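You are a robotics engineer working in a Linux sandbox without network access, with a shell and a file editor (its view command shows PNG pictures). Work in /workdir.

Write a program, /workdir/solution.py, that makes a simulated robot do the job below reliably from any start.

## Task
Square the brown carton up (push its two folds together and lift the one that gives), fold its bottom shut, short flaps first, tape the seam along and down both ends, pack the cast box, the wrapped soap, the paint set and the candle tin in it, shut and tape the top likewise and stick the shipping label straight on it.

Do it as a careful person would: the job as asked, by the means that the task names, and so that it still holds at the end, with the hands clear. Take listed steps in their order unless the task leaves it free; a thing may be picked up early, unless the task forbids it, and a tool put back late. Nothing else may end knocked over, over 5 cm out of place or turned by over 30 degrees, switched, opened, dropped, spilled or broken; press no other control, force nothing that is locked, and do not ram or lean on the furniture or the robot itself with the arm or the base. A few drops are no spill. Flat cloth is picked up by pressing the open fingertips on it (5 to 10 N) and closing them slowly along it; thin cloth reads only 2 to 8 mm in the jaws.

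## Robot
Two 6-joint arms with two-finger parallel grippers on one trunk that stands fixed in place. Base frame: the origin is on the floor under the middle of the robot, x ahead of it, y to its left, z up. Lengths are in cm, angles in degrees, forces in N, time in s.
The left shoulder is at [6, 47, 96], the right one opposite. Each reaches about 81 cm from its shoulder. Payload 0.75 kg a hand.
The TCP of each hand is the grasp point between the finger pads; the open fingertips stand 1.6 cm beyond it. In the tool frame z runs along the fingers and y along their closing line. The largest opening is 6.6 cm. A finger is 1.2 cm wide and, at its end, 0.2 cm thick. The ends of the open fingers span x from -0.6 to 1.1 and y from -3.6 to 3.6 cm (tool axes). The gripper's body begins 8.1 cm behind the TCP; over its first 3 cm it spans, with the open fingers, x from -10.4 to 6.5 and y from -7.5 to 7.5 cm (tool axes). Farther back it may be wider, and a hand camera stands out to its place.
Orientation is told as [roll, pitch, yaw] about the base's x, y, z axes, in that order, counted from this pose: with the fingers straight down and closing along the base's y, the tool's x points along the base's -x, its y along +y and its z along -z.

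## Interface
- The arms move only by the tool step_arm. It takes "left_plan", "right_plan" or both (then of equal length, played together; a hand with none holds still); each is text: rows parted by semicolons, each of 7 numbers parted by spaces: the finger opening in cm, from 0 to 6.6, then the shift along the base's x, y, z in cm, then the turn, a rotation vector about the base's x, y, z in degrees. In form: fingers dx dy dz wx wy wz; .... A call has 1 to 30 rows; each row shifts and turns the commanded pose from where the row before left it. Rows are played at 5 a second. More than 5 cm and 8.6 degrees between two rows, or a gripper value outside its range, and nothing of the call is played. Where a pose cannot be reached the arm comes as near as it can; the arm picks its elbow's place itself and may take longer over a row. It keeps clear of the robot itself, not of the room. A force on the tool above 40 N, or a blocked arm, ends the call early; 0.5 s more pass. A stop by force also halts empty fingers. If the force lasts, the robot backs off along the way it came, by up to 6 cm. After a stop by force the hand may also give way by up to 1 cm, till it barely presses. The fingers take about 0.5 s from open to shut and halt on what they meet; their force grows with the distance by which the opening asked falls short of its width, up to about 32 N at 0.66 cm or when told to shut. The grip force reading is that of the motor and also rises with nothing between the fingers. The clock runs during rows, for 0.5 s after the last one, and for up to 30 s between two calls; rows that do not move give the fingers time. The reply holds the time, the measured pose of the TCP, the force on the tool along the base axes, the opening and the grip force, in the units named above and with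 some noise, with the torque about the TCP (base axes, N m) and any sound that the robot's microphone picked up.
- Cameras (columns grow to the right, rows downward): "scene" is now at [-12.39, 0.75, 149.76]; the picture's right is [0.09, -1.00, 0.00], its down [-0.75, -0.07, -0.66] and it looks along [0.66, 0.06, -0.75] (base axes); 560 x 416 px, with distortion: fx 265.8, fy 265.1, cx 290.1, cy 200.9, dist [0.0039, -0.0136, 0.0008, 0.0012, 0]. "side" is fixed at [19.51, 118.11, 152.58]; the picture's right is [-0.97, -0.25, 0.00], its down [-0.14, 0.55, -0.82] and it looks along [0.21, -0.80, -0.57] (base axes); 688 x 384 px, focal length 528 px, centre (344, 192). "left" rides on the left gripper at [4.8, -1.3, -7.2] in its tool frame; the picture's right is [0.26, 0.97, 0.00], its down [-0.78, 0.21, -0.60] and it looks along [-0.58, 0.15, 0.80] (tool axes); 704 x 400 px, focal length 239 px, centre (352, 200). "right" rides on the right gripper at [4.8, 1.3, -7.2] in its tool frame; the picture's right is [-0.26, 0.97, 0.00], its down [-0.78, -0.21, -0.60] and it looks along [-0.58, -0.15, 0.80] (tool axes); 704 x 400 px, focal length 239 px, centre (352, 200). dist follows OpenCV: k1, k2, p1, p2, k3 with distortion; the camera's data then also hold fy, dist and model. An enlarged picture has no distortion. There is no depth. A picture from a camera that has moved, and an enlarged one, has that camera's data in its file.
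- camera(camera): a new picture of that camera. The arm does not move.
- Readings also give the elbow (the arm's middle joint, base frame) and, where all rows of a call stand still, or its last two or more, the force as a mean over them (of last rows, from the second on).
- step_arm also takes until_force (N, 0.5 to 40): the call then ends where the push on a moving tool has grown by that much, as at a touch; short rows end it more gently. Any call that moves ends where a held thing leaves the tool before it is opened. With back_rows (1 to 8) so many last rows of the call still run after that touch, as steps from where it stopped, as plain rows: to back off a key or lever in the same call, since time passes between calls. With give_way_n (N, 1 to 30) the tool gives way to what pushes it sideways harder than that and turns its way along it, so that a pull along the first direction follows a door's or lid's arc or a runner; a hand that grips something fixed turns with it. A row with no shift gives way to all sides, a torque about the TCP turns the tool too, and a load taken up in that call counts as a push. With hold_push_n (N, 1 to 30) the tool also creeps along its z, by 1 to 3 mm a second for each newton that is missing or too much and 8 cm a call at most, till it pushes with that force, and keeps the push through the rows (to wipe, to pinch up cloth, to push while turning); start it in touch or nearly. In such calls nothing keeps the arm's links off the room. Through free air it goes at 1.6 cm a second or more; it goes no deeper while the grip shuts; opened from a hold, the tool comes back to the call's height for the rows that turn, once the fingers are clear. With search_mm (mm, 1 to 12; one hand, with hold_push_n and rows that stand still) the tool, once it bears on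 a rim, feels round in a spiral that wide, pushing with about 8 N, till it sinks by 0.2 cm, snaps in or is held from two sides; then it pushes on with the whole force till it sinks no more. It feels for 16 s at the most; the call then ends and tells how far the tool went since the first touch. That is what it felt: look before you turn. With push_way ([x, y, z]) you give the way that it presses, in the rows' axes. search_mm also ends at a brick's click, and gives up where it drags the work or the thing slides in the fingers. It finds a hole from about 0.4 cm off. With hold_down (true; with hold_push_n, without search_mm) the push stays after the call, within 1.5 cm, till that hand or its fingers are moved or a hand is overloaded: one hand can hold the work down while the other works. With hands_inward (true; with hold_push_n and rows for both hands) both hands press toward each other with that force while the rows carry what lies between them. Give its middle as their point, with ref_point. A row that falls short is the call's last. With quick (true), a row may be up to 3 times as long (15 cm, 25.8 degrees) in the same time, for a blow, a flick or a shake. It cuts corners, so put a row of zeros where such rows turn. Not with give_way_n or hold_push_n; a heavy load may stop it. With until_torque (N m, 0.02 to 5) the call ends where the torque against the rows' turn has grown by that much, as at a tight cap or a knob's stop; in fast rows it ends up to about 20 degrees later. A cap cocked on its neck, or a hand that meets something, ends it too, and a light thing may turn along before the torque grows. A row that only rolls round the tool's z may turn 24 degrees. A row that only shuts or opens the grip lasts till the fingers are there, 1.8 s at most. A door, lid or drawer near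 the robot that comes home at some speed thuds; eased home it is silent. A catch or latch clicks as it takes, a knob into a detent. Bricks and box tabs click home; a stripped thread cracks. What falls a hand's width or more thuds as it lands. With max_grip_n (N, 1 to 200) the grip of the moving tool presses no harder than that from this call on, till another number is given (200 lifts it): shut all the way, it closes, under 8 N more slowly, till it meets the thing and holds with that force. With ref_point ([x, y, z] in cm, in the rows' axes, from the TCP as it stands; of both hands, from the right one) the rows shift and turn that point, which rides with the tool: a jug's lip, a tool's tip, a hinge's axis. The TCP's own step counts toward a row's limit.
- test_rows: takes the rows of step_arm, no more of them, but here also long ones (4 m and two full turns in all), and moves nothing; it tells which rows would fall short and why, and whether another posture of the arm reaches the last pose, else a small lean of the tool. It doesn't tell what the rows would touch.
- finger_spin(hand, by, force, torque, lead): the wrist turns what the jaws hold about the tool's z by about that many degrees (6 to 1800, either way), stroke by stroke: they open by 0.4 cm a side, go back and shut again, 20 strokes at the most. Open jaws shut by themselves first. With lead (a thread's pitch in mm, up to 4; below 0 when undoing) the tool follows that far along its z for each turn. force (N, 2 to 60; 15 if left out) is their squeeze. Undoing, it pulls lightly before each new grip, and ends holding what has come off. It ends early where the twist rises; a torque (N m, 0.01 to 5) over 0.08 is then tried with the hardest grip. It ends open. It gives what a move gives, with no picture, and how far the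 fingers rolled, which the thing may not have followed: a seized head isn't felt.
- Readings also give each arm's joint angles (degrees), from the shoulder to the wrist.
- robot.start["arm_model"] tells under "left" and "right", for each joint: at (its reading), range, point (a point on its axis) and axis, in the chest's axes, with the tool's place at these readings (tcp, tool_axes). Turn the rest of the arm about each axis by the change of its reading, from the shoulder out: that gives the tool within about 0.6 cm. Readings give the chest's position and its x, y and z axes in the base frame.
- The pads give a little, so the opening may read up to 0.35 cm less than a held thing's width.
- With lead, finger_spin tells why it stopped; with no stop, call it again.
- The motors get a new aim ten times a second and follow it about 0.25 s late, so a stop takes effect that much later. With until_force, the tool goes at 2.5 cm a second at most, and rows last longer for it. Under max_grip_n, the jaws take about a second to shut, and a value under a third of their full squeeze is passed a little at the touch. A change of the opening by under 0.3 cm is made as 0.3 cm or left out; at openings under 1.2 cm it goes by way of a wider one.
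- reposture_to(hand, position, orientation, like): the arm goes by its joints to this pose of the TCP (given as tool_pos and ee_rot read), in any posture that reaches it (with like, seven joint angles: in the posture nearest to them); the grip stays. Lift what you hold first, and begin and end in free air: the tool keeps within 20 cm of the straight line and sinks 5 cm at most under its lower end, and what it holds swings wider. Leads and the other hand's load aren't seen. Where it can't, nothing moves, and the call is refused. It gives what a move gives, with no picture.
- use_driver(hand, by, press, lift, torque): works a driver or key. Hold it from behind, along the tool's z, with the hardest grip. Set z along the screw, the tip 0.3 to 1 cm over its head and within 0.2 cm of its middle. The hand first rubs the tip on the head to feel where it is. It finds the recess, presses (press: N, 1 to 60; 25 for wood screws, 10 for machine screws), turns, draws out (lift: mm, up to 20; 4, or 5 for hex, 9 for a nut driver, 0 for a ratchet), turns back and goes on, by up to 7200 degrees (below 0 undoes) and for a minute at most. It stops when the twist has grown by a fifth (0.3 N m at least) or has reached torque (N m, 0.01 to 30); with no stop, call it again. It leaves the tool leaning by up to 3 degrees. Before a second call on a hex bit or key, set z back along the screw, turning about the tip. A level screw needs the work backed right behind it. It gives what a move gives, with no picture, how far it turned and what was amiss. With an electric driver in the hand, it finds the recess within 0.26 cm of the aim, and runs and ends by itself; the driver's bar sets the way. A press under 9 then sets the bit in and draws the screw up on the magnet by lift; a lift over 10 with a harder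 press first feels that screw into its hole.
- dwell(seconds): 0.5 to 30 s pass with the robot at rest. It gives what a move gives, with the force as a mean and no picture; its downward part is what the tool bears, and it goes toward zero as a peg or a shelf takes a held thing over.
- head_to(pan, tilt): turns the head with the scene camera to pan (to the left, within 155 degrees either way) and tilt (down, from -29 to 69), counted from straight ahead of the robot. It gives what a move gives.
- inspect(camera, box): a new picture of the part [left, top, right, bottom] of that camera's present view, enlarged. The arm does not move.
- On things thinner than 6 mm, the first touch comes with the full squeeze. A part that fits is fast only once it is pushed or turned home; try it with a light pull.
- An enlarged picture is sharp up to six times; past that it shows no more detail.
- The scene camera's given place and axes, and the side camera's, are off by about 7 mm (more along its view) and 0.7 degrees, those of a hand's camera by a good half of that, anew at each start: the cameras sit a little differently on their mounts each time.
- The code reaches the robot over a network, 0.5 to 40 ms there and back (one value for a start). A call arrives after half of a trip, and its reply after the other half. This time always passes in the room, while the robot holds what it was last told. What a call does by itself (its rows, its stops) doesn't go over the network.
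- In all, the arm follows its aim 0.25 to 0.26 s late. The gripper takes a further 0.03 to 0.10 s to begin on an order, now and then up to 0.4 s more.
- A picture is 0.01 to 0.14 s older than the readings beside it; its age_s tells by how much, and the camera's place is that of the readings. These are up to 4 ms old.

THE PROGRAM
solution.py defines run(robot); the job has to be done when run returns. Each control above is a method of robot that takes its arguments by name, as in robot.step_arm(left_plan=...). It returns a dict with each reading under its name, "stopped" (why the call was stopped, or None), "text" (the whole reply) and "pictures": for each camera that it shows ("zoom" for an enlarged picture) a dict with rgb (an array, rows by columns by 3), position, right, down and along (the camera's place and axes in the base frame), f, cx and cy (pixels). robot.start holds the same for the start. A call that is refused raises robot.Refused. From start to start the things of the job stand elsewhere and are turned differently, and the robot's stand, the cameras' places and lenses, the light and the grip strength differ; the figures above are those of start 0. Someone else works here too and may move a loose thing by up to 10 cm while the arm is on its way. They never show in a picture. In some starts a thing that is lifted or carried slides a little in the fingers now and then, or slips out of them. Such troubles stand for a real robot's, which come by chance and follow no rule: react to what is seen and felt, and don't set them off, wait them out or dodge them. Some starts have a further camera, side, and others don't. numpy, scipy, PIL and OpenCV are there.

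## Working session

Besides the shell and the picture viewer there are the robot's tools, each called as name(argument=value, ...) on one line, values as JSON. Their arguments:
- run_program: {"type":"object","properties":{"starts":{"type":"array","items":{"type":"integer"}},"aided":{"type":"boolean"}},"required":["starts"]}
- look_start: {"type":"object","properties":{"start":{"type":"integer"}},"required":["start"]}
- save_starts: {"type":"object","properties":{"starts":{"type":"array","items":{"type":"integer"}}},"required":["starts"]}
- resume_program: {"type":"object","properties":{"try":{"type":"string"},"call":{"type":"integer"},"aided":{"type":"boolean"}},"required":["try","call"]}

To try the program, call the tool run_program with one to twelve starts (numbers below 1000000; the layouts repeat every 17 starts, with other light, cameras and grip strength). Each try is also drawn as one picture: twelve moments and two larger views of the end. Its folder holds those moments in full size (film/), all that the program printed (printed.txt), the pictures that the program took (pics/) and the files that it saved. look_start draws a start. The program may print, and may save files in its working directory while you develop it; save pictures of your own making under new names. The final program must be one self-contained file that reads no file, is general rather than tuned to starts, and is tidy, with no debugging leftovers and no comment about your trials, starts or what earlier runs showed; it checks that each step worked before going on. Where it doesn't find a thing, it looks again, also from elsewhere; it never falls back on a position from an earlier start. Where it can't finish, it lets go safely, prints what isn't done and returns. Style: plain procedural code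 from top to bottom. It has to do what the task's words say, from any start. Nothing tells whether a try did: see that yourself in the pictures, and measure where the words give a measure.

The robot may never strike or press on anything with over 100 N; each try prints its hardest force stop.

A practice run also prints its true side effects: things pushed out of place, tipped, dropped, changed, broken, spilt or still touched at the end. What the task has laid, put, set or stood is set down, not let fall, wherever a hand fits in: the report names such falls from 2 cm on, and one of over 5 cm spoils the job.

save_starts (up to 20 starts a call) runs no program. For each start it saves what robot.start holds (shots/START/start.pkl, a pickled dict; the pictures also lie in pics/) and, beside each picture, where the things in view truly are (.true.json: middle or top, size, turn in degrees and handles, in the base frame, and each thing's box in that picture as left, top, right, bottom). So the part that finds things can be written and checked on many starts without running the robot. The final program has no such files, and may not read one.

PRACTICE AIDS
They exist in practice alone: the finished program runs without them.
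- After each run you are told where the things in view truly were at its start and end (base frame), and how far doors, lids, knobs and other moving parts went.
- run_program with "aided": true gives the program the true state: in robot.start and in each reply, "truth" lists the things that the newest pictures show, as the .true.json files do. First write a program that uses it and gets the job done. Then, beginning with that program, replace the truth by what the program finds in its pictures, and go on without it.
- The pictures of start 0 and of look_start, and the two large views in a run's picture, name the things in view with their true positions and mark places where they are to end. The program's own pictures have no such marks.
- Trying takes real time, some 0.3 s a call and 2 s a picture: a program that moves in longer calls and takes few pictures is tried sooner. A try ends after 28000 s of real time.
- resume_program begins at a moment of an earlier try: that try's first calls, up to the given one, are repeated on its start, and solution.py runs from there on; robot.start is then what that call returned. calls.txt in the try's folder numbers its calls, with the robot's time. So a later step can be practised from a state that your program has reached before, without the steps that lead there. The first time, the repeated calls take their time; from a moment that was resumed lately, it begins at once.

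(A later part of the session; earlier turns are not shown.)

run_program(starts=[374,375,376,377,378,379,380,381,382,384,387,390])

```text
start 374: the program ran to its end; ended at 1579 s after 745 calls; force stops 1, the hardest at 40 N; side effects: none; picture: runs/102_start374/film.png
truly, at the start (base frame, cm): brown carton middle [42.9, 10.0, 74.2], turned -78.0 degrees; cast box middle [39.6, 32.8, 75.5], turned -108.0 degrees; brown carton inside top [38.8, 9.1, 81.8], turned -78.0 degrees; wrapped soap middle [47.6, 32.6, 75.3], turned -90.0 degrees; paint set middle [39.3, -26.5, 75.6], turned -86.0 degrees; candle tin middle [38.5, 43.7, 75.8], turned -109.0 degrees; shipping label middle [62.8, 43.6, 81.5], turned -102.0 degrees; brown carton back bottom flap middle [37.5, -6.5, 75.1], turned to 0.0 degrees (shut 90.0, open 0.0); brown carton front bottom flap middle [34.4, 8.2, 74.2], turned to 0.0 degrees (shut 90.0, open 0.0); brown carton left bottom flap middle [34.1, 11.7, 74.8], turned to 0.0 degrees (shut 90.0, open 0.0); brown carton right bottom flap middle [38.6, -9.8, 74.4], turned to -0.0 degrees (shut 90.0, open 0.0); brown carton back wall middle [45.9, -4.7, 75.1], turned to 178.0 degrees (shut 90.0, open 0.0); brown carton left wall middle [42.2, 13.4, 74.8], turned to 2.0 degrees (shut 90.0, open 0.0); label feeder middle [65.3, 43.1, 77.7], turned -102.0 degrees; brown carton right wall middle [46.7, -8.2, 74.4], turned to 2.0 degrees (shut 90.0, open 0.0); brown carton left top flap middle [50.3, 15.1, 74.8], turned to 0.0 degrees (shut 90.0, open 0.0)
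truly, at the end (base frame, cm): brown carton middle [40.5, -15.0, 79.0], turned 170.0 degrees; cast box middle [43.5, -9.9, 76.1], turned 82.0 degrees; brown carton inside top [41.8, -7.5, 74.8], turned 170.0 degrees; wrapped soap middle [36.7, -9.4, 76.0], turned 79.0 degrees; paint set middle [42.7, -9.2, 79.1], turned 80.0 degrees; candle tin middle [39.9, -2.5, 76.4], turned 122.0 degrees; shipping label middle [43.2, -4.3, 84.0], turned -100.0 degrees; candle jar middle [51.0, -75.5, 77.0], turned -90.0 degrees
truly, parts that move: brown carton back bottom flap turns from 90 (shut) to 0 (open) degrees: 0 at the start, -0.2 to 90.6 on the way, 90 at the end; brown carton front bottom flap turns from 90 (shut) to 0 (open) degrees: 0 at the start, 0 to 90.5 on the way, 90 at the end; brown carton left bottom flap turns from 90 (shut) to 0 (open) degrees: 0 at the start, -0.9 to 171.8 on the way, 89.7 at the end; brown carton right bottom flap turns from 90 (shut) to 0 (open) degrees: -0 at the start, -2.3 to 170.2 on the way, 89.7 at the end; brown carton back wall turns from 90 (shut) to 0 (open) degrees: 178 at the start, 45 to 178 on the way, 92.6 at the end; brown carton left wall turns from 90 (shut) to 0 (open) degrees: 2 at the start, 2 to 135 on the way, 87.4 at the end; brown carton right wall turns from 90 (shut) to 0 (open) degrees: 2 at the start, 2 to 135 on the way, 87.4 at the end; brown carton left top flap turns from 90 (shut) to 0 (open) degrees: 0 at the start, 0 to 172 on the way, 98.4 at the end
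Finished, but the tape may have gaps, but the tape may have gaps.

start 375: the program ran to its end; ended at 1023 s after 517 calls; force stops 0; side effects: none; picture: runs/102_start375/film.png
truly, at the start (base frame, cm): cast box middle [27.0, 10.8, 75.5], turned -88.0 degrees; brown carton inside top [29.1, -14.4, 81.8], turned -61.0 degrees; wrapped soap middle [37.3, 16.9, 75.3], turned 11.0 degrees; paint set middle [26.4, -44.4, 75.6], turned -85.0 degrees; candle tin middle [26.5, 32.8, 75.8], turned 105.0 degrees; shipping label middle [53.3, 16.7, 81.5], turned -76.0 degrees; brown carton back wall middle [40.0, -25.5, 75.1], turned to 178.0 degrees (shut 90.0, open 0.0); brown carton back top flap middle [47.6, -21.3, 75.1], turned to 0.0 degrees (shut 90.0, open 0.0); brown carton left wall middle [31.0, -9.3, 74.8], turned to 2.0 degrees (shut 90.0, open 0.0); brown carton front top flap middle [40.3, -8.2, 74.2], turned to 0.0 degrees (shut 90.0, open 0.0); brown carton back bottom flap middle [32.5, -29.7, 75.1], turned to 0.0 degrees (shut 90.0, open 0.0); brown carton left top flap middle [38.2, -5.3, 74.8], turned to 0.0 degrees (shut 90.0, open 0.0); brown carton front bottom flap middle [25.2, -16.6, 74.2], turned to 0.0 degrees (shut 90.0, open 0.0); brown carton left bottom flap middle [23.8, -13.3, 74.8], turned to 0.0 degrees (shut 90.0, open 0.0); brown carton right bottom flap middle [34.5, -32.6, 74.4], turned to -0.0 degrees (shut 90.0, open 0.0); label feeder middle [55.8, 17.3, 77.7], turned -76.0 degrees
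truly, at the end (base frame, cm): brown carton middle [37.4, -18.0, 79.0], turned 170.0 degrees; cast box middle [41.3, -13.1, 76.1], turned -100.0 degrees; brown carton inside top [38.7, -10.4, 74.8], turned 170.0 degrees; wrapped soap middle [34.0, -12.1, 76.0], turned -99.0 degrees; paint set middle [39.8, -11.7, 79.1], turned 78.0 degrees; candle tin middle [36.8, -5.4, 76.5], turned -54.0 degrees; shipping label middle [38.9, -7.1, 84.0], turned -99.0 degrees; red tape gun middle [47.9, -49.5, 76.9], turned 20.0 degrees
truly, parts that move: brown carton back wall turns from 90 (shut) to 0 (open) degrees: 178 at the start, 45 to 178 on the way, 90.3 at the end; brown carton back top flap turns from 90 (shut) to 0 (open) degrees: 0 at the start, -117.6 to 90.8 on the way, 90.3 at the end; brown carton left wall turns from 90 (shut) to 0 (open) degrees: 2 at the start, 2 to 135 on the way, 89.7 at the end; brown carton front top flap turns from 90 (shut) to 0 (open) degrees: 0 at the start, -2 to 90.9 on the way, 90.1 at the end; brown carton back bottom flap turns from 90 (shut) to 0 (open) degrees: 0 at the start, 0 to 90.9 on the way, 90 at the end; brown carton left top flap turns from 90 (shut) to 0 (open) degrees: 0 at the start, -1.5 to 168.2 on the way, 99.4 at the end; brown carton front bottom flap turns from 90 (shut) to 0 (open) degrees: 0 at the start, 0 to 91 on the way, 90 at the end; brown carton left bottom flap turns from 90 (shut) to 0 (open) degrees: 0 at the start, -1.3 to 170.2 on the way, 89.7 at the end
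Finished.

start 376: the program ran to its end; ended at 967 s after 466 calls; force stops 1, the hardest at 40 N; side effects: none; picture: runs/102_start376/film.png
truly, at the start (base frame, cm): brown carton middle [36.4, 4.0, 74.2], turned -102.0 degrees; cast box middle [34.3, 25.6, 75.5], turned 50.0 degrees; brown carton inside top [32.3, 4.9, 81.8], turned -102.0 degrees; wrapped soap middle [29.3, 37.9, 75.3], turned -9.0 degrees; paint set middle [22.9, -32.3, 75.6], turned -76.0 degrees; candle tin middle [47.3, 42.6, 75.8], turned 169.0 degrees; shipping label middle [51.3, 21.5, 81.5], turned -95.0 degrees; brown carton back bottom flap middle [24.8, -8.9, 75.1], turned to 0.0 degrees (shut 90.0, open 0.0); brown carton back wall middle [33.2, -10.7, 75.1], turned to 178.0 degrees (shut 90.0, open 0.0); brown carton front bottom flap middle [28.0, 5.8, 74.2], turned to 0.0 degrees (shut 90.0, open 0.0); label feeder middle [53.9, 21.3, 77.7], turned -95.0 degrees; brown carton left bottom flap middle [29.1, 9.1, 74.8], turned to 0.0 degrees (shut 90.0, open 0.0); brown carton left wall middle [37.2, 7.4, 74.8], turned to 2.0 degrees (shut 90.0, open 0.0); brown carton right wall middle [32.5, -14.1, 74.4], turned to 2.0 degrees (shut 90.0, open 0.0); brown carton back top flap middle [41.7, -12.5, 75.1], turned to 0.0 degrees (shut 90.0, open 0.0); brown carton front top flap middle [44.8, 2.1, 74.2], turned to 0.0 degrees (shut 90.0, open 0.0)
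truly, at the end (base frame, cm): brown carton middle [36.0, -8.8, 79.0], turned 164.0 degrees; cast box middle [40.2, -4.5, 76.1], turned -108.0 degrees; brown carton inside top [38.1, -1.5, 74.8], turned 164.0 degrees; wrapped soap middle [32.8, -2.7, 76.0], turned 74.0 degrees; paint set middle [38.7, -3.2, 79.1], turned -107.0 degrees; candle tin middle [36.8, 3.9, 76.5], turned 35.0 degrees; shipping label middle [39.0, 1.3, 84.0], turned -106.0 degrees; red tape gun middle [42.0, -40.0, 76.9], turned 42.0 degrees; candle jar middle [36.0, -85.5, 77.0], turned -90.0 degrees
truly, parts that move: brown carton back bottom flap turns from 90 (shut) to 0 (open) degrees: 0 at the start, 0 to 91 on the way, 90 at the end; brown carton back wall turns from 90 (shut) to 0 (open) degrees: 178 at the start, 45 to 178 on the way, 91 at the end; brown carton front bottom flap turns from 90 (shut) to 0 (open) degrees: 0 at the start, 0 to 91.4 on the way, 90 at the end; brown carton left bottom flap turns from 90 (shut) to 0 (open) degrees: 0 at the start, -1.4 to 169.4 on the way, 89.7 at the end; brown carton left wall turns from 90 (shut) to 0 (open) degrees: 2 at the start, 2 to 135 on the way, 89 at the end; brown carton right wall turns from 90 (shut) to 0 (open) degrees: 2 at the start, 2 to 135 on the way, 89 at the end; brown carton back top flap turns from 90 (shut) to 0 (open) degrees: 0 at the start, -118.2 to 90.7 on the way, 90.5 at the end; brown carton front top flap turns from 90 (shut) to 0 (open) degrees: 0 at the start, -1.6 to 91 on the way, 90.7 at the end
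Finished.

start 377: the program ran to its end; ended at 1057 s after 528 calls; force stops 1, the hardest at 40 N; side effects: none; picture: runs/102_start377/film.png
truly, at the start (base frame, cm): brown carton middle [39.5, -15.3, 74.2], turned -64.0 degrees; cast box middle [30.8, 26.5, 75.5], turned 46.0 degrees; brown carton inside top [35.7, -17.2, 81.8], turned -64.0 degrees; wrapped soap middle [28.6, 10.8, 75.3], turned -73.0 degrees; paint set middle [23.4, -33.4, 75.6], turned -103.0 degrees; candle tin middle [41.3, 27.5, 75.8], turned -148.0 degrees; shipping label middle [40.7, 11.0, 81.5], turned -126.0 degrees; label feeder middle [42.8, 9.5, 77.7], turned -126.0 degrees; brown carton back wall middle [46.0, -28.8, 75.1], turned to 178.0 degrees (shut 90.0, open 0.0); brown carton back top flap middle [53.7, -25.1, 75.1], turned to 0.0 degrees (shut 90.0, open 0.0); brown carton back bottom flap middle [38.2, -32.6, 75.1], turned to 0.0 degrees (shut 90.0, open 0.0); brown carton left top flap middle [45.4, -8.6, 74.8], turned to 0.0 degrees (shut 90.0, open 0.0); brown carton left wall middle [37.9, -12.2, 74.8], turned to 2.0 degrees (shut 90.0, open 0.0); red tape gun middle [45.0, -54.9, 76.9], turned 34.0 degrees; brown carton front top flap middle [47.2, -11.6, 74.2], turned to 0.0 degrees (shut 90.0, open 0.0); brown carton front bottom flap middle [31.7, -19.1, 74.2], turned to 0.0 degrees (shut 90.0, open 0.0)
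truly, at the end (base frame, cm): brown carton middle [37.1, -16.6, 79.0], turned 162.0 degrees; cast box middle [40.7, -11.2, 76.1], turned 74.0 degrees; brown carton inside top [39.5, -9.3, 74.8], turned 162.0 degrees; wrapped soap middle [34.3, -10.1, 76.0], turned -102.0 degrees; paint set middle [40.4, -11.0, 79.2], turned -107.0 degrees; candle tin middle [38.1, -3.8, 76.4], turned 106.0 degrees; shipping label middle [40.4, -5.6, 84.0], turned -108.0 degrees; red tape gun middle [45.1, -55.2, 76.9], turned 37.0 degrees
truly, parts that move: brown carton back wall turns from 90 (shut) to 0 (open) degrees: 178 at the start, 45 to 178 on the way, 92.6 at the end; brown carton back top flap turns from 90 (shut) to 0 (open) degrees: 0 at the start, -118.6 to 90.4 on the way, 90.2 at the end; brown carton back bottom flap turns from 90 (shut) to 0 (open) degrees: 0 at the start, 0 to 90.8 on the way, 90 at the end; brown carton left top flap turns from 90 (shut) to 0 (open) degrees: 0 at the start, 0 to 168.9 on the way, 100.9 at the end; brown carton left wall turns from 90 (shut) to 0 (open) degrees: 2 at the start, 2 to 135 on the way, 87.4 at the end; brown carton front top flap turns from 90 (shut) to 0 (open) degrees: 0 at the start, -1.2 to 90.6 on the way, 90.2 at the end; brown carton front bottom flap turns from 90 (shut) to 0 (open) degrees: 0 at the start, 0 to 91.1 on the way, 90 at the end; brown carton left bottom flap turns from 90 (shut) to 0 (open) degrees: 0 at the start, -0.3 to 167.7 on the way, 89.7 at the end
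Finished.

start 378: the program ran to its end; ended at 911 s after 450 calls; force stops 0; side effects: none; picture: runs/102_start378/film.png
truly, at the start (base frame, cm): brown carton middle [40.8, 7.9, 74.2], turned -90.0 degrees; cast box middle [24.0, 23.3, 75.5], turned 106.0 degrees; brown carton inside top [36.6, 7.9, 81.8], turned -90.0 degrees; wrapped soap middle [35.8, 27.4, 75.3], turned 7.0 degrees; paint set middle [23.6, -24.6, 75.6], turned -79.0 degrees; candle tin middle [38.9, 36.7, 75.8], turned 101.0 degrees; shipping label middle [52.5, 25.0, 81.5], turned -91.0 degrees; brown carton back bottom flap middle [32.2, -7.1, 75.1], turned to 0.0 degrees (shut 90.0, open 0.0); brown carton back wall middle [40.9, -7.0, 75.1], turned to 178.0 degrees (shut 90.0, open 0.0); brown carton front bottom flap middle [32.1, 7.9, 74.2], turned to 0.0 degrees (shut 90.0, open 0.0); brown carton left bottom flap middle [32.5, 11.4, 74.8], turned to 0.0 degrees (shut 90.0, open 0.0); brown carton back top flap middle [49.5, -7.0, 75.1], turned to 0.0 degrees (shut 90.0, open 0.0); brown carton left wall middle [40.7, 11.5, 74.8], turned to 2.0 degrees (shut 90.0, open 0.0); brown carton front top flap middle [49.4, 8.0, 74.2], turned to 0.0 degrees (shut 90.0, open 0.0); label feeder middle [55.1, 25.0, 77.7], turned -91.0 degrees; brown carton left top flap middle [49.0, 11.5, 74.8], turned to 0.0 degrees (shut 90.0, open 0.0)
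truly, at the end (base frame, cm): brown carton middle [36.8, -8.6, 79.0], turned 166.0 degrees; cast box middle [40.4, -3.7, 76.1], turned -104.0 degrees; brown carton inside top [38.7, -1.2, 74.8], turned 166.0 degrees; wrapped soap middle [33.4, -2.9, 76.0], turned -104.0 degrees; paint set middle [39.4, -2.6, 79.4], turned 73.0 degrees; candle tin middle [37.0, 3.5, 76.4], turned -5.0 degrees; shipping label middle [39.0, 1.4, 84.0], turned -105.0 degrees; candle jar middle [36.0, -80.5, 77.0], turned -90.0 degrees; red tape gun middle [43.1, -32.6, 76.9], turned 37.0 degrees; candle jar middle [45.5, -80.5, 77.0], turned -90.0 degrees
truly, parts that move: brown carton back bottom flap turns from 90 (shut) to 0 (open) degrees: 0 at the start, -0.1 to 90.6 on the way, 90 at the end; brown carton back wall turns from 90 (shut) to 0 (open) degrees: 178 at the start, 45 to 178 on the way, 92.6 at the end; brown carton front bottom flap turns from 90 (shut) to 0 (open) degrees: 0 at the start, 0 to 90.6 on the way, 90 at the end; brown carton left bottom flap turns from 90 (shut) to 0 (open) degrees: 0 at the start, -1.3 to 166.5 on the way, 89.7 at the end; brown carton back top flap turns from 90 (shut) to 0 (open) degrees: 0 at the start, -118.6 to 90.4 on the way, 90.3 at the end; brown carton left wall turns from 90 (shut) to 0 (open) degrees: 2 at the start, 2 to 135 on the way, 87.4 at the end; brown carton front top flap turns from 90 (shut) to 0 (open) degrees: 0 at the start, -1.4 to 90.5 on the way, 90.3 at the end; brown carton left top flap turns from 90 (shut) to 0 (open) degrees: 0 at the start, -1.4 to 167.7 on the way, 97.4 at the end
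Finished.

start 379: the program ran to its end; ended at 866 s after 463 calls; force stops 0; side effects: none; picture: runs/102_start379/film.png
truly, at the start (base frame, cm): brown carton middle [35.5, -2.5, 74.2], turned -90.0 degrees; cast box middle [25.5, 17.5, 75.5], turned -88.0 degrees; brown carton inside top [31.3, -2.5, 81.8], turned -90.0 degrees; wrapped soap middle [36.0, 25.9, 75.3], turned 129.0 degrees; paint set middle [24.5, -37.0, 75.6], turned -88.0 degrees; candle tin middle [30.4, 36.7, 75.8], turned 179.0 degrees; shipping label middle [47.5, 23.0, 81.5], turned -90.0 degrees; brown carton back wall middle [35.5, -17.5, 75.1], turned to 178.0 degrees (shut 90.0, open 0.0); brown carton back bottom flap middle [26.9, -17.5, 75.1], turned to 0.0 degrees (shut 90.0, open 0.0); brown carton left wall middle [35.5, 1.0, 74.8], turned to 2.0 degrees (shut 90.0, open 0.0); brown carton front bottom flap middle [26.9, -2.5, 74.2], turned to 0.0 degrees (shut 90.0, open 0.0); brown carton left bottom flap middle [27.3, 1.0, 74.8], turned to 0.0 degrees (shut 90.0, open 0.0); brown carton back top flap middle [44.1, -17.5, 75.1], turned to 0.0 degrees (shut 90.0, open 0.0); brown carton front top flap middle [44.1, -2.5, 74.2], turned to 0.0 degrees (shut 90.0, open 0.0); brown carton left top flap middle [43.7, 1.0, 74.8], turned to 0.0 degrees (shut 90.0, open 0.0); label feeder middle [50.1, 23.0, 77.7], turned -90.0 degrees
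truly, at the end (base frame, cm): brown carton middle [36.5, -8.6, 79.0], turned 166.0 degrees; cast box middle [40.1, -3.4, 76.1], turned -103.0 degrees; wrapped soap middle [32.8, -2.5, 76.0], turned 77.0 degrees; paint set middle [39.3, -2.7, 79.1], turned -102.0 degrees; candle tin middle [36.5, 3.9, 76.4], turned 76.0 degrees; shipping label middle [38.6, 2.1, 84.0], turned -105.0 degrees; red tape gun middle [42.7, -46.2, 76.9], turned 35.0 degrees
truly, parts that move: brown carton back wall turns from 90 (shut) to 0 (open) degrees: 178 at the start, 45 to 178 on the way, 92.6 at the end; brown carton back bottom flap turns from 90 (shut) to 0 (open) degrees: 0 at the start, 0 to 90.5 on the way, 90 at the end; brown carton left wall turns from 90 (shut) to 0 (open) degrees: 2 at the start, 2 to 135 on the way, 87.4 at the end; brown carton front bottom flap turns from 90 (shut) to 0 (open) degrees: 0 at the start, 0 to 90.5 on the way, 90 at the end; brown carton left bottom flap turns from 90 (shut) to 0 (open) degrees: 0 at the start, -2 to 166.6 on the way, 89.7 at the end; brown carton back top flap turns from 90 (shut) to 0 (open) degrees: 0 at the start, -118.8 to 90.4 on the way, 90.3 at the end; brown carton front top flap turns from 90 (shut) to 0 (open) degrees: 0 at the start, -0.6 to 90.5 on the way, 90.3 at the end; brown carton left top flap turns from 90 (shut) to 0 (open) degrees: 0 at the start, -1.5 to 167.1 on the way, 97.3 at the end
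Finished.

start 380: the program ran to its end; ended at 874 s after 421 calls; force stops 0; side effects: none; picture: runs/102_start380/film.png
truly, at the start (base frame, cm): brown carton middle [35.5, -2.5, 74.2], turned -90.0 degrees; cast box middle [30.8, 13.7, 75.5], turned 31.0 degrees; brown carton inside top [31.3, -2.5, 81.8], turned -90.0 degrees; wrapped soap middle [27.8, 37.5, 75.3], turned 164.0 degrees; paint set middle [24.5, -37.0, 75.6], turned -88.0 degrees; candle tin middle [42.7, 35.5, 75.8], turned -21.0 degrees; shipping label middle [47.5, 23.0, 81.5], turned -90.0 degrees; brown carton left bottom flap middle [27.3, 1.0, 74.8], turned to 0.0 degrees (shut 90.0, open 0.0); brown carton front bottom flap middle [26.9, -2.5, 74.2], turned to 0.0 degrees (shut 90.0, open 0.0); label feeder middle [50.1, 23.0, 77.7], turned -90.0 degrees; brown carton left wall middle [35.5, 1.0, 74.8], turned to 2.0 degrees (shut 90.0, open 0.0); brown carton back bottom flap middle [26.9, -17.5, 75.1], turned to 0.0 degrees (shut 90.0, open 0.0); brown carton back wall middle [35.5, -17.5, 75.1], turned to 178.0 degrees (shut 90.0, open 0.0); brown carton left top flap middle [43.7, 1.0, 74.8], turned to 0.0 degrees (shut 90.0, open 0.0); brown carton front top flap middle [44.1, -2.5, 74.2], turned to 0.0 degrees (shut 90.0, open 0.0); brown carton back top flap middle [44.1, -17.5, 75.1], turned to 0.0 degrees (shut 90.0, open 0.0)
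truly, at the end (base frame, cm): brown carton middle [36.8, -8.3, 79.0], turned 166.0 degrees; cast box middle [40.5, -3.5, 76.1], turned -105.0 degrees; brown carton inside top [38.7, -0.8, 74.8], turned 166.0 degrees; wrapped soap middle [33.5, -2.1, 76.0], turned -104.0 degrees; paint set middle [39.5, -2.5, 79.1], turned -106.0 degrees; candle tin middle [37.1, 4.1, 76.5], turned -126.0 degrees; shipping label middle [39.2, 2.5, 84.0], turned -104.0 degrees; red tape gun middle [42.4, -45.8, 76.9], turned 36.0 degrees
truly, parts that move: brown carton left bottom flap turns from 90 (shut) to 0 (open) degrees: 0 at the start, -0.8 to 168 on the way, 89.7 at the end; brown carton front bottom flap turns from 90 (shut) to 0 (open) degrees: 0 at the start, 0 to 91 on the way, 90 at the end; brown carton left wall turns from 90 (shut) to 0 (open) degrees: 2 at the start, 2 to 135 on the way, 89.1 at the end; brown carton back bottom flap turns from 90 (shut) to 0 (open) degrees: 0 at the start, 0 to 90.9 on the way, 90 at the end; brown carton back wall turns from 90 (shut) to 0 (open) degrees: 178 at the start, 45 to 178 on the way, 90.9 at the end; brown carton left top flap turns from 90 (shut) to 0 (open) degrees: 0 at the start, -1.5 to 169.8 on the way, 99.5 at the end; brown carton front top flap turns from 90 (shut) to 0 (open) degrees: 0 at the start, -1.2 to 90.8 on the way, 90.5 at the end; brown carton back top flap turns from 90 (shut) to 0 (open) degrees: 0 at the start, -119.7 to 90.6 on the way, 90.4 at the end
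Finished.

start 381: the program ran to its end; ended at 1178 s after 560 calls; force stops 0; side effects: none; picture: runs/102_start381/film.png
truly, at the start (base frame, cm): brown carton middle [31.8, -5.5, 74.2], turned -94.0 degrees; cast box middle [25.9, 20.0, 75.5], turned -113.0 degrees; brown carton inside top [27.6, -5.2, 81.8], turned -94.0 degrees; wrapped soap middle [37.6, 21.9, 75.3], turned 90.0 degrees; paint set middle [29.0, -36.6, 75.6], turned -65.0 degrees; candle tin middle [28.1, 34.4, 75.8], turned 0.0 degrees; shipping label middle [51.4, 22.3, 81.5], turned -62.0 degrees; brown carton left wall middle [32.0, -2.0, 74.8], turned to 2.0 degrees (shut 90.0, open 0.0); brown carton left bottom flap middle [23.8, -1.4, 74.8], turned to 0.0 degrees (shut 90.0, open 0.0); brown carton front bottom flap middle [23.2, -4.9, 74.2], turned to 0.0 degrees (shut 90.0, open 0.0); label feeder middle [53.7, 23.5, 77.7], turned -62.0 degrees; brown carton left top flap middle [40.3, -2.5, 74.8], turned to 0.0 degrees (shut 90.0, open 0.0); brown carton back wall middle [30.8, -20.4, 75.1], turned to 178.0 degrees (shut 90.0, open 0.0); brown carton back bottom flap middle [22.2, -19.9, 75.1], turned to 0.0 degrees (shut 90.0, open 0.0); brown carton front top flap middle [40.4, -6.0, 74.2], turned to 0.0 degrees (shut 90.0, open 0.0); brown carton back top flap middle [39.5, -21.0, 75.1], turned to 0.0 degrees (shut 90.0, open 0.0)
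truly, at the end (base frame, cm): brown carton middle [38.3, -16.3, 79.0], turned 175.0 degrees; cast box middle [41.0, -10.7, 76.1], turned -94.0 degrees; brown carton inside top [38.9, -8.7, 74.8], turned 175.0 degrees; wrapped soap middle [34.0, -11.1, 76.0], turned 87.0 degrees; paint set middle [39.9, -9.7, 79.1], turned -101.0 degrees; candle tin middle [36.5, -4.1, 76.4], turned -151.0 degrees; shipping label middle [38.8, -5.9, 84.0], turned -95.0 degrees; red tape gun middle [53.9, -46.2, 76.9], turned 17.0 degrees
truly, parts that move: brown carton left wall turns from 90 (shut) to 0 (open) degrees: 2 at the start, 2 to 135 on the way, 88.5 at the end; brown carton left bottom flap turns from 90 (shut) to 0 (open) degrees: 0 at the start, -1.9 to 168.4 on the way, 89.7 at the end; brown carton front bottom flap turns from 90 (shut) to 0 (open) degrees: 0 at the start, 0 to 91.1 on the way, 90 at the end; brown carton left top flap turns from 90 (shut) to 0 (open) degrees: 0 at the start, -1.5 to 169 on the way, 98.7 at the end; brown carton back wall turns from 90 (shut) to 0 (open) degrees: 178 at the start, 45 to 178 on the way, 91.5 at the end; brown carton back bottom flap turns from 90 (shut) to 0 (open) degrees: 0 at the start, 0 to 90.7 on the way, 90 at the end; brown carton front top flap turns from 90 (shut) to 0 (open) degrees: 0 at the start, -0.6 to 90.7 on the way, 89.9 at the end; brown carton back top flap turns from 90 (shut) to 0 (open) degrees: 0 at the start, -121.5 to 90.5 on the way, 90.3 at the end
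Finished.

start 382: the program ran to its end; ended at 1093 s after 539 calls; force stops 0; side effects: none; picture: runs/102_start382/film.png
truly, at the start (base frame, cm): brown carton middle [36.1, -4.5, 74.2], turned -97.0 degrees; cast box middle [26.2, 30.7, 75.5], turned 5.0 degrees; brown carton inside top [31.9, -3.9, 81.8], turned -97.0 degrees; wrapped soap middle [27.6, 15.6, 75.3], turned 50.0 degrees; paint set middle [25.8, -41.7, 75.6], turned -109.0 degrees; candle tin middle [48.7, 37.8, 75.8], turned 21.0 degrees; shipping label middle [49.4, 21.4, 81.5], turned -120.0 degrees; brown carton back wall middle [34.2, -19.3, 75.1], turned to 178.0 degrees (shut 90.0, open 0.0); brown carton left wall middle [36.6, -1.0, 74.8], turned to 2.0 degrees (shut 90.0, open 0.0); brown carton back bottom flap middle [25.7, -18.2, 75.1], turned to 0.0 degrees (shut 90.0, open 0.0); brown carton front bottom flap middle [27.6, -3.4, 74.2], turned to 0.0 degrees (shut 90.0, open 0.0); brown carton back top flap middle [42.8, -20.4, 75.1], turned to 0.0 degrees (shut 90.0, open 0.0); brown carton left bottom flap middle [28.4, 0.1, 74.8], turned to 0.0 degrees (shut 90.0, open 0.0); brown carton front top flap middle [44.7, -5.5, 74.2], turned to 0.0 degrees (shut 90.0, open 0.0); brown carton left top flap middle [44.7, -2.0, 74.8], turned to 0.0 degrees (shut 90.0, open 0.0); label feeder middle [51.6, 20.1, 77.7], turned -120.0 degrees
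truly, at the end (base frame, cm): brown carton middle [34.0, -11.5, 79.0], turned 152.0 degrees; cast box middle [38.3, -6.8, 76.1], turned 61.0 degrees; brown carton inside top [37.6, -4.7, 74.8], turned 152.0 degrees; wrapped soap middle [32.2, -4.5, 76.0], turned 64.0 degrees; paint set middle [38.1, -6.6, 79.1], turned -120.0 degrees; candle tin middle [37.3, 0.9, 76.5], turned -128.0 degrees; shipping label middle [39.6, -2.0, 84.0], turned -118.0 degrees; red tape gun middle [46.7, -43.6, 76.9], turned 59.0 degrees
truly, parts that move: brown carton back wall turns from 90 (shut) to 0 (open) degrees: 178 at the start, 45 to 178 on the way, 91.4 at the end; brown carton left wall turns from 90 (shut) to 0 (open) degrees: 2 at the start, 2 to 135 on the way, 88.6 at the end; brown carton back bottom flap turns from 90 (shut) to 0 (open) degrees: 0 at the start, 0 to 90.8 on the way, 90 at the end; brown carton front bottom flap turns from 90 (shut) to 0 (open) degrees: 0 at the start, 0 to 91.1 on the way, 90 at the end; brown carton back top flap turns from 90 (shut) to 0 (open) degrees: 0 at the start, -117.4 to 90.5 on the way, 90.3 at the end; brown carton left bottom flap turns from 90 (shut) to 0 (open) degrees: 0 at the start, -1.8 to 168.9 on the way, 89.7 at the end; brown carton front top flap turns from 90 (shut) to 0 (open) degrees: 0 at the start, -1.5 to 90.8 on the way, 90.2 at the end; brown carton left top flap turns from 90 (shut) to 0 (open) degrees: 0 at the start, -1.5 to 172 on the way, 99.4 at the end
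Finished.

start 384: the program ran to its end; ended at 918 s after 443 calls; force stops 1, the hardest at 40 N; side effects: none; picture: runs/102_start384/film.png
truly, at the start (base frame, cm): brown carton middle [29.0, -16.5, 74.2], turned -68.0 degrees; cast box middle [30.4, 16.9, 75.5], turned -149.0 degrees; brown carton inside top [25.1, -18.1, 81.8], turned -68.0 degrees; wrapped soap middle [34.8, 6.1, 75.3], turned 45.0 degrees; paint set middle [22.0, -46.4, 75.6], turned -85.0 degrees; candle tin middle [38.5, 31.1, 75.8], turned 73.0 degrees; shipping label middle [49.3, 10.5, 81.5], turned -72.0 degrees; brown carton back top flap middle [42.7, -27.1, 75.1], turned to 0.0 degrees (shut 90.0, open 0.0); brown carton back wall middle [34.7, -30.4, 75.1], turned to 178.0 degrees (shut 90.0, open 0.0); brown carton back bottom flap middle [26.7, -33.6, 75.1], turned to 0.0 degrees (shut 90.0, open 0.0); brown carton left top flap middle [35.3, -10.1, 74.8], turned to 0.0 degrees (shut 90.0, open 0.0); leaflet middle [69.1, -23.7, 87.3], turned -94.0 degrees; brown carton left wall middle [27.7, -13.2, 74.8], turned to 2.0 degrees (shut 90.0, open 0.0); brown carton front top flap middle [37.0, -13.2, 74.2], turned to 0.0 degrees (shut 90.0, open 0.0); label feeder middle [51.8, 11.2, 77.7], turned -72.0 degrees; red tape gun middle [45.9, -56.7, 76.9], turned 14.0 degrees
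truly, at the end (base frame, cm): brown carton middle [32.8, -22.1, 79.0], turned 171.0 degrees; cast box middle [36.1, -16.7, 76.1], turned -98.0 degrees; brown carton inside top [34.0, -14.5, 74.8], turned 171.0 degrees; wrapped soap middle [29.1, -16.9, 76.0], turned -98.0 degrees; paint set middle [35.2, -15.9, 79.1], turned 82.0 degrees; candle tin middle [31.9, -9.7, 76.4], turned -26.0 degrees; shipping label middle [33.6, -11.3, 84.0], turned -99.0 degrees; red tape gun middle [45.1, -56.8, 76.9], turned 14.0 degrees; brown carton front top flap middle [33.4, -18.3, 83.8], turned to 90.5 degrees (shut 90.0, open 0.0)
truly, parts that move: brown carton back top flap turns from 90 (shut) to 0 (open) degrees: 0 at the start, -116.9 to 90.5 on the way, 90.4 at the end; brown carton back wall turns from 90 (shut) to 0 (open) degrees: 178 at the start, 45 to 178 on the way, 91.9 at the end; brown carton back bottom flap turns from 90 (shut) to 0 (open) degrees: 0 at the start, -1 to 90.7 on the way, 90 at the end; brown carton left top flap turns from 90 (shut) to 0 (open) degrees: 0 at the start, -1.5 to 169.6 on the way, 99.7 at the end; brown carton left wall turns from 90 (shut) to 0 (open) degrees: 2 at the start, 2 to 135 on the way, 88.1 at the end; brown carton front top flap turns from 90 (shut) to 0 (open) degrees: 0 at the start, -1.2 to 90.8 on the way, 90.5 at the end; brown carton left bottom flap turns from 90 (shut) to 0 (open) degrees: 0 at the start, -1.4 to 168 on the way, 89.7 at the end; brown carton front bottom flap turns from 90 (shut) to 0 (open) degrees: 0 at the start, 0 to 91 on the way, 90 at the end
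Finished.

start 387: the program ran to its end; ended at 854 s after 446 calls; force stops 0; side effects: none; picture: runs/102_start387/film.png
truly, at the start (base frame, cm): brown carton middle [35.5, -2.5, 74.2], turned -90.0 degrees; cast box middle [29.9, 22.9, 75.5], turned 5.0 degrees; brown carton inside top [31.3, -2.5, 81.8], turned -90.0 degrees; wrapped soap middle [34.5, 34.6, 75.3], turned -89.0 degrees; paint set middle [24.5, -37.0, 75.6], turned -88.0 degrees; candle tin middle [45.2, 33.5, 75.8], turned -12.0 degrees; shipping label middle [47.5, 23.0, 81.5], turned -90.0 degrees; label feeder middle [50.1, 23.0, 77.7], turned -90.0 degrees; brown carton left wall middle [35.5, 1.0, 74.8], turned to 2.0 degrees (shut 90.0, open 0.0); brown carton left top flap middle [43.7, 1.0, 74.8], turned to 0.0 degrees (shut 90.0, open 0.0); brown carton left bottom flap middle [27.3, 1.0, 74.8], turned to 0.0 degrees (shut 90.0, open 0.0); brown carton front bottom flap middle [26.9, -2.5, 74.2], turned to 0.0 degrees (shut 90.0, open 0.0); brown carton back bottom flap middle [26.9, -17.5, 75.1], turned to 0.0 degrees (shut 90.0, open 0.0); brown carton back wall middle [35.5, -17.5, 75.1], turned to 178.0 degrees (shut 90.0, open 0.0); brown carton front top flap middle [44.1, -2.5, 74.2], turned to 0.0 degrees (shut 90.0, open 0.0); brown carton back top flap middle [44.1, -17.5, 75.1], turned to 0.0 degrees (shut 90.0, open 0.0)
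truly, at the end (base frame, cm): brown carton middle [37.0, -8.7, 79.0], turned 167.0 degrees; cast box middle [41.0, -3.6, 76.1], turned 77.0 degrees; brown carton inside top [38.7, -1.2, 74.8], turned 167.0 degrees; wrapped soap middle [33.8, -2.2, 76.0], turned -102.0 degrees; paint set middle [40.0, -3.3, 79.1], turned -102.0 degrees; candle tin middle [37.5, 3.9, 76.4], turned 158.0 degrees; shipping label middle [39.0, 2.4, 84.0], turned -103.0 degrees; red tape gun middle [42.4, -45.4, 76.9], turned 36.0 degrees
truly, parts that move: brown carton left wall turns from 90 (shut) to 0 (open) degrees: 2 at the start, 2 to 135 on the way, 89.7 at the end; brown carton left top flap turns from 90 (shut) to 0 (open) degrees: 0 at the start, -1.5 to 167.5 on the way, 96.2 at the end; brown carton left bottom flap turns from 90 (shut) to 0 (open) degrees: 0 at the start, -1.5 to 168.8 on the way, 89.7 at the end; brown carton front bottom flap turns from 90 (shut) to 0 (open) degrees: 0 at the start, 0 to 91 on the way, 90 at the end; brown carton back bottom flap turns from 90 (shut) to 0 (open) degrees: 0 at the start, 0 to 90.7 on the way, 90 at the end; brown carton back wall turns from 90 (shut) to 0 (open) degrees: 178 at the start, 45 to 178 on the way, 90.3 at the end; brown carton front top flap turns from 90 (shut) to 0 (open) degrees: 0 at the start, -0.3 to 90.7 on the way, 90.3 at the end; brown carton back top flap turns from 90 (shut) to 0 (open) degrees: 0 at the start, -118 to 90.6 on the way, 90.2 at the end
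Finished.

start 390: the program ran to its end; ended at 884 s after 415 calls; force stops 0; side effects: none; picture: runs/102_start390/film.png
truly, at the start (base frame, cm): cast box middle [29.8, 22.7, 75.5], turned 0.0 degrees; brown carton inside top [32.1, 0.6, 81.8], turned -64.0 degrees; wrapped soap middle [40.3, 26.5, 75.3], turned -84.0 degrees; paint set middle [26.2, -32.1, 75.6], turned -53.0 degrees; candle tin middle [39.8, 48.3, 75.8], turned -37.0 degrees; shipping label middle [51.2, 25.9, 81.5], turned -107.0 degrees; brown carton back wall middle [42.5, -11.0, 75.1], turned to 178.0 degrees (shut 90.0, open 0.0); brown carton back bottom flap middle [34.8, -14.8, 75.1], turned to 0.0 degrees (shut 90.0, open 0.0); brown carton front bottom flap middle [28.1, -1.4, 74.2], turned to 0.0 degrees (shut 90.0, open 0.0); brown carton left bottom flap middle [26.9, 1.9, 74.8], turned to 0.0 degrees (shut 90.0, open 0.0); brown carton left wall middle [34.3, 5.6, 74.8], turned to 2.0 degrees (shut 90.0, open 0.0); brown carton right bottom flap middle [36.7, -17.8, 74.4], turned to -0.0 degrees (shut 90.0, open 0.0); brown carton back top flap middle [50.3, -7.1, 75.1], turned to 0.0 degrees (shut 90.0, open 0.0); brown carton front top flap middle [43.6, 6.3, 74.2], turned to 0.0 degrees (shut 90.0, open 0.0); brown carton left top flap middle [41.7, 9.3, 74.8], turned to 0.0 degrees (shut 90.0, open 0.0); label feeder middle [53.7, 25.1, 77.7], turned -107.0 degrees
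truly, at the end (base frame, cm): brown carton middle [37.6, -8.6, 79.0], turned 167.0 degrees; cast box middle [41.3, -3.7, 76.1], turned 77.0 degrees; brown carton inside top [39.4, -1.1, 74.8], turned 167.0 degrees; wrapped soap middle [34.3, -2.5, 76.0], turned -104.0 degrees; paint set middle [40.4, -2.3, 79.1], turned 75.0 degrees; candle tin middle [37.6, 3.9, 76.5], turned -167.0 degrees; shipping label middle [40.1, 2.5, 84.0], turned -102.0 degrees; candle jar middle [36.0, -80.5, 77.0], turned -90.0 degrees; candle jar middle [45.5, -80.5, 77.0], turned -90.0 degrees; red tape gun middle [48.5, -35.6, 76.9], turned 28.0 degrees
truly, parts that move: brown carton back wall turns from 90 (shut) to 0 (open) degrees: 178 at the start, 45 to 178 on the way, 90.8 at the end; brown carton back bottom flap turns from 90 (shut) to 0 (open) degrees: 0 at the start, 0 to 90.8 on the way, 90 at the end; brown carton front bottom flap turns from 90 (shut) to 0 (open) degrees: 0 at the start, 0 to 90.9 on the way, 90 at the end; brown carton left bottom flap turns from 90 (shut) to 0 (open) degrees: 0 at the start, -2 to 166.6 on the way, 89.7 at the end; brown carton left wall turns from 90 (shut) to 0 (open) degrees: 2 at the start, 2 to 135 on the way, 89.2 at the end; brown carton right bottom flap turns from 90 (shut) to 0 (open) degrees: -0 at the start, -1.3 to 167.3 on the way, 89.7 at the end; brown carton back top flap turns from 90 (shut) to 0 (open) degrees: 0 at the start, -120.3 to 90.6 on the way, 90.3 at the end; brown carton front top flap turns from 90 (shut) to 0 (open) degrees: 0 at the start, -1.5 to 90.7 on the way, 90.4 at the end
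Finished.
```

```bash
cd /workdir; cat runs/102_start374/printed.txt | tail; ls runs/102_start374/pics | wc -l; ls runs/102_start375/pics | tail -22 | tr '\n' ' '; ls dev/*.py | tr '\n' ' '
```

```text
Finished, but the tape may have gaps, but the tape may have gaps.
384
```

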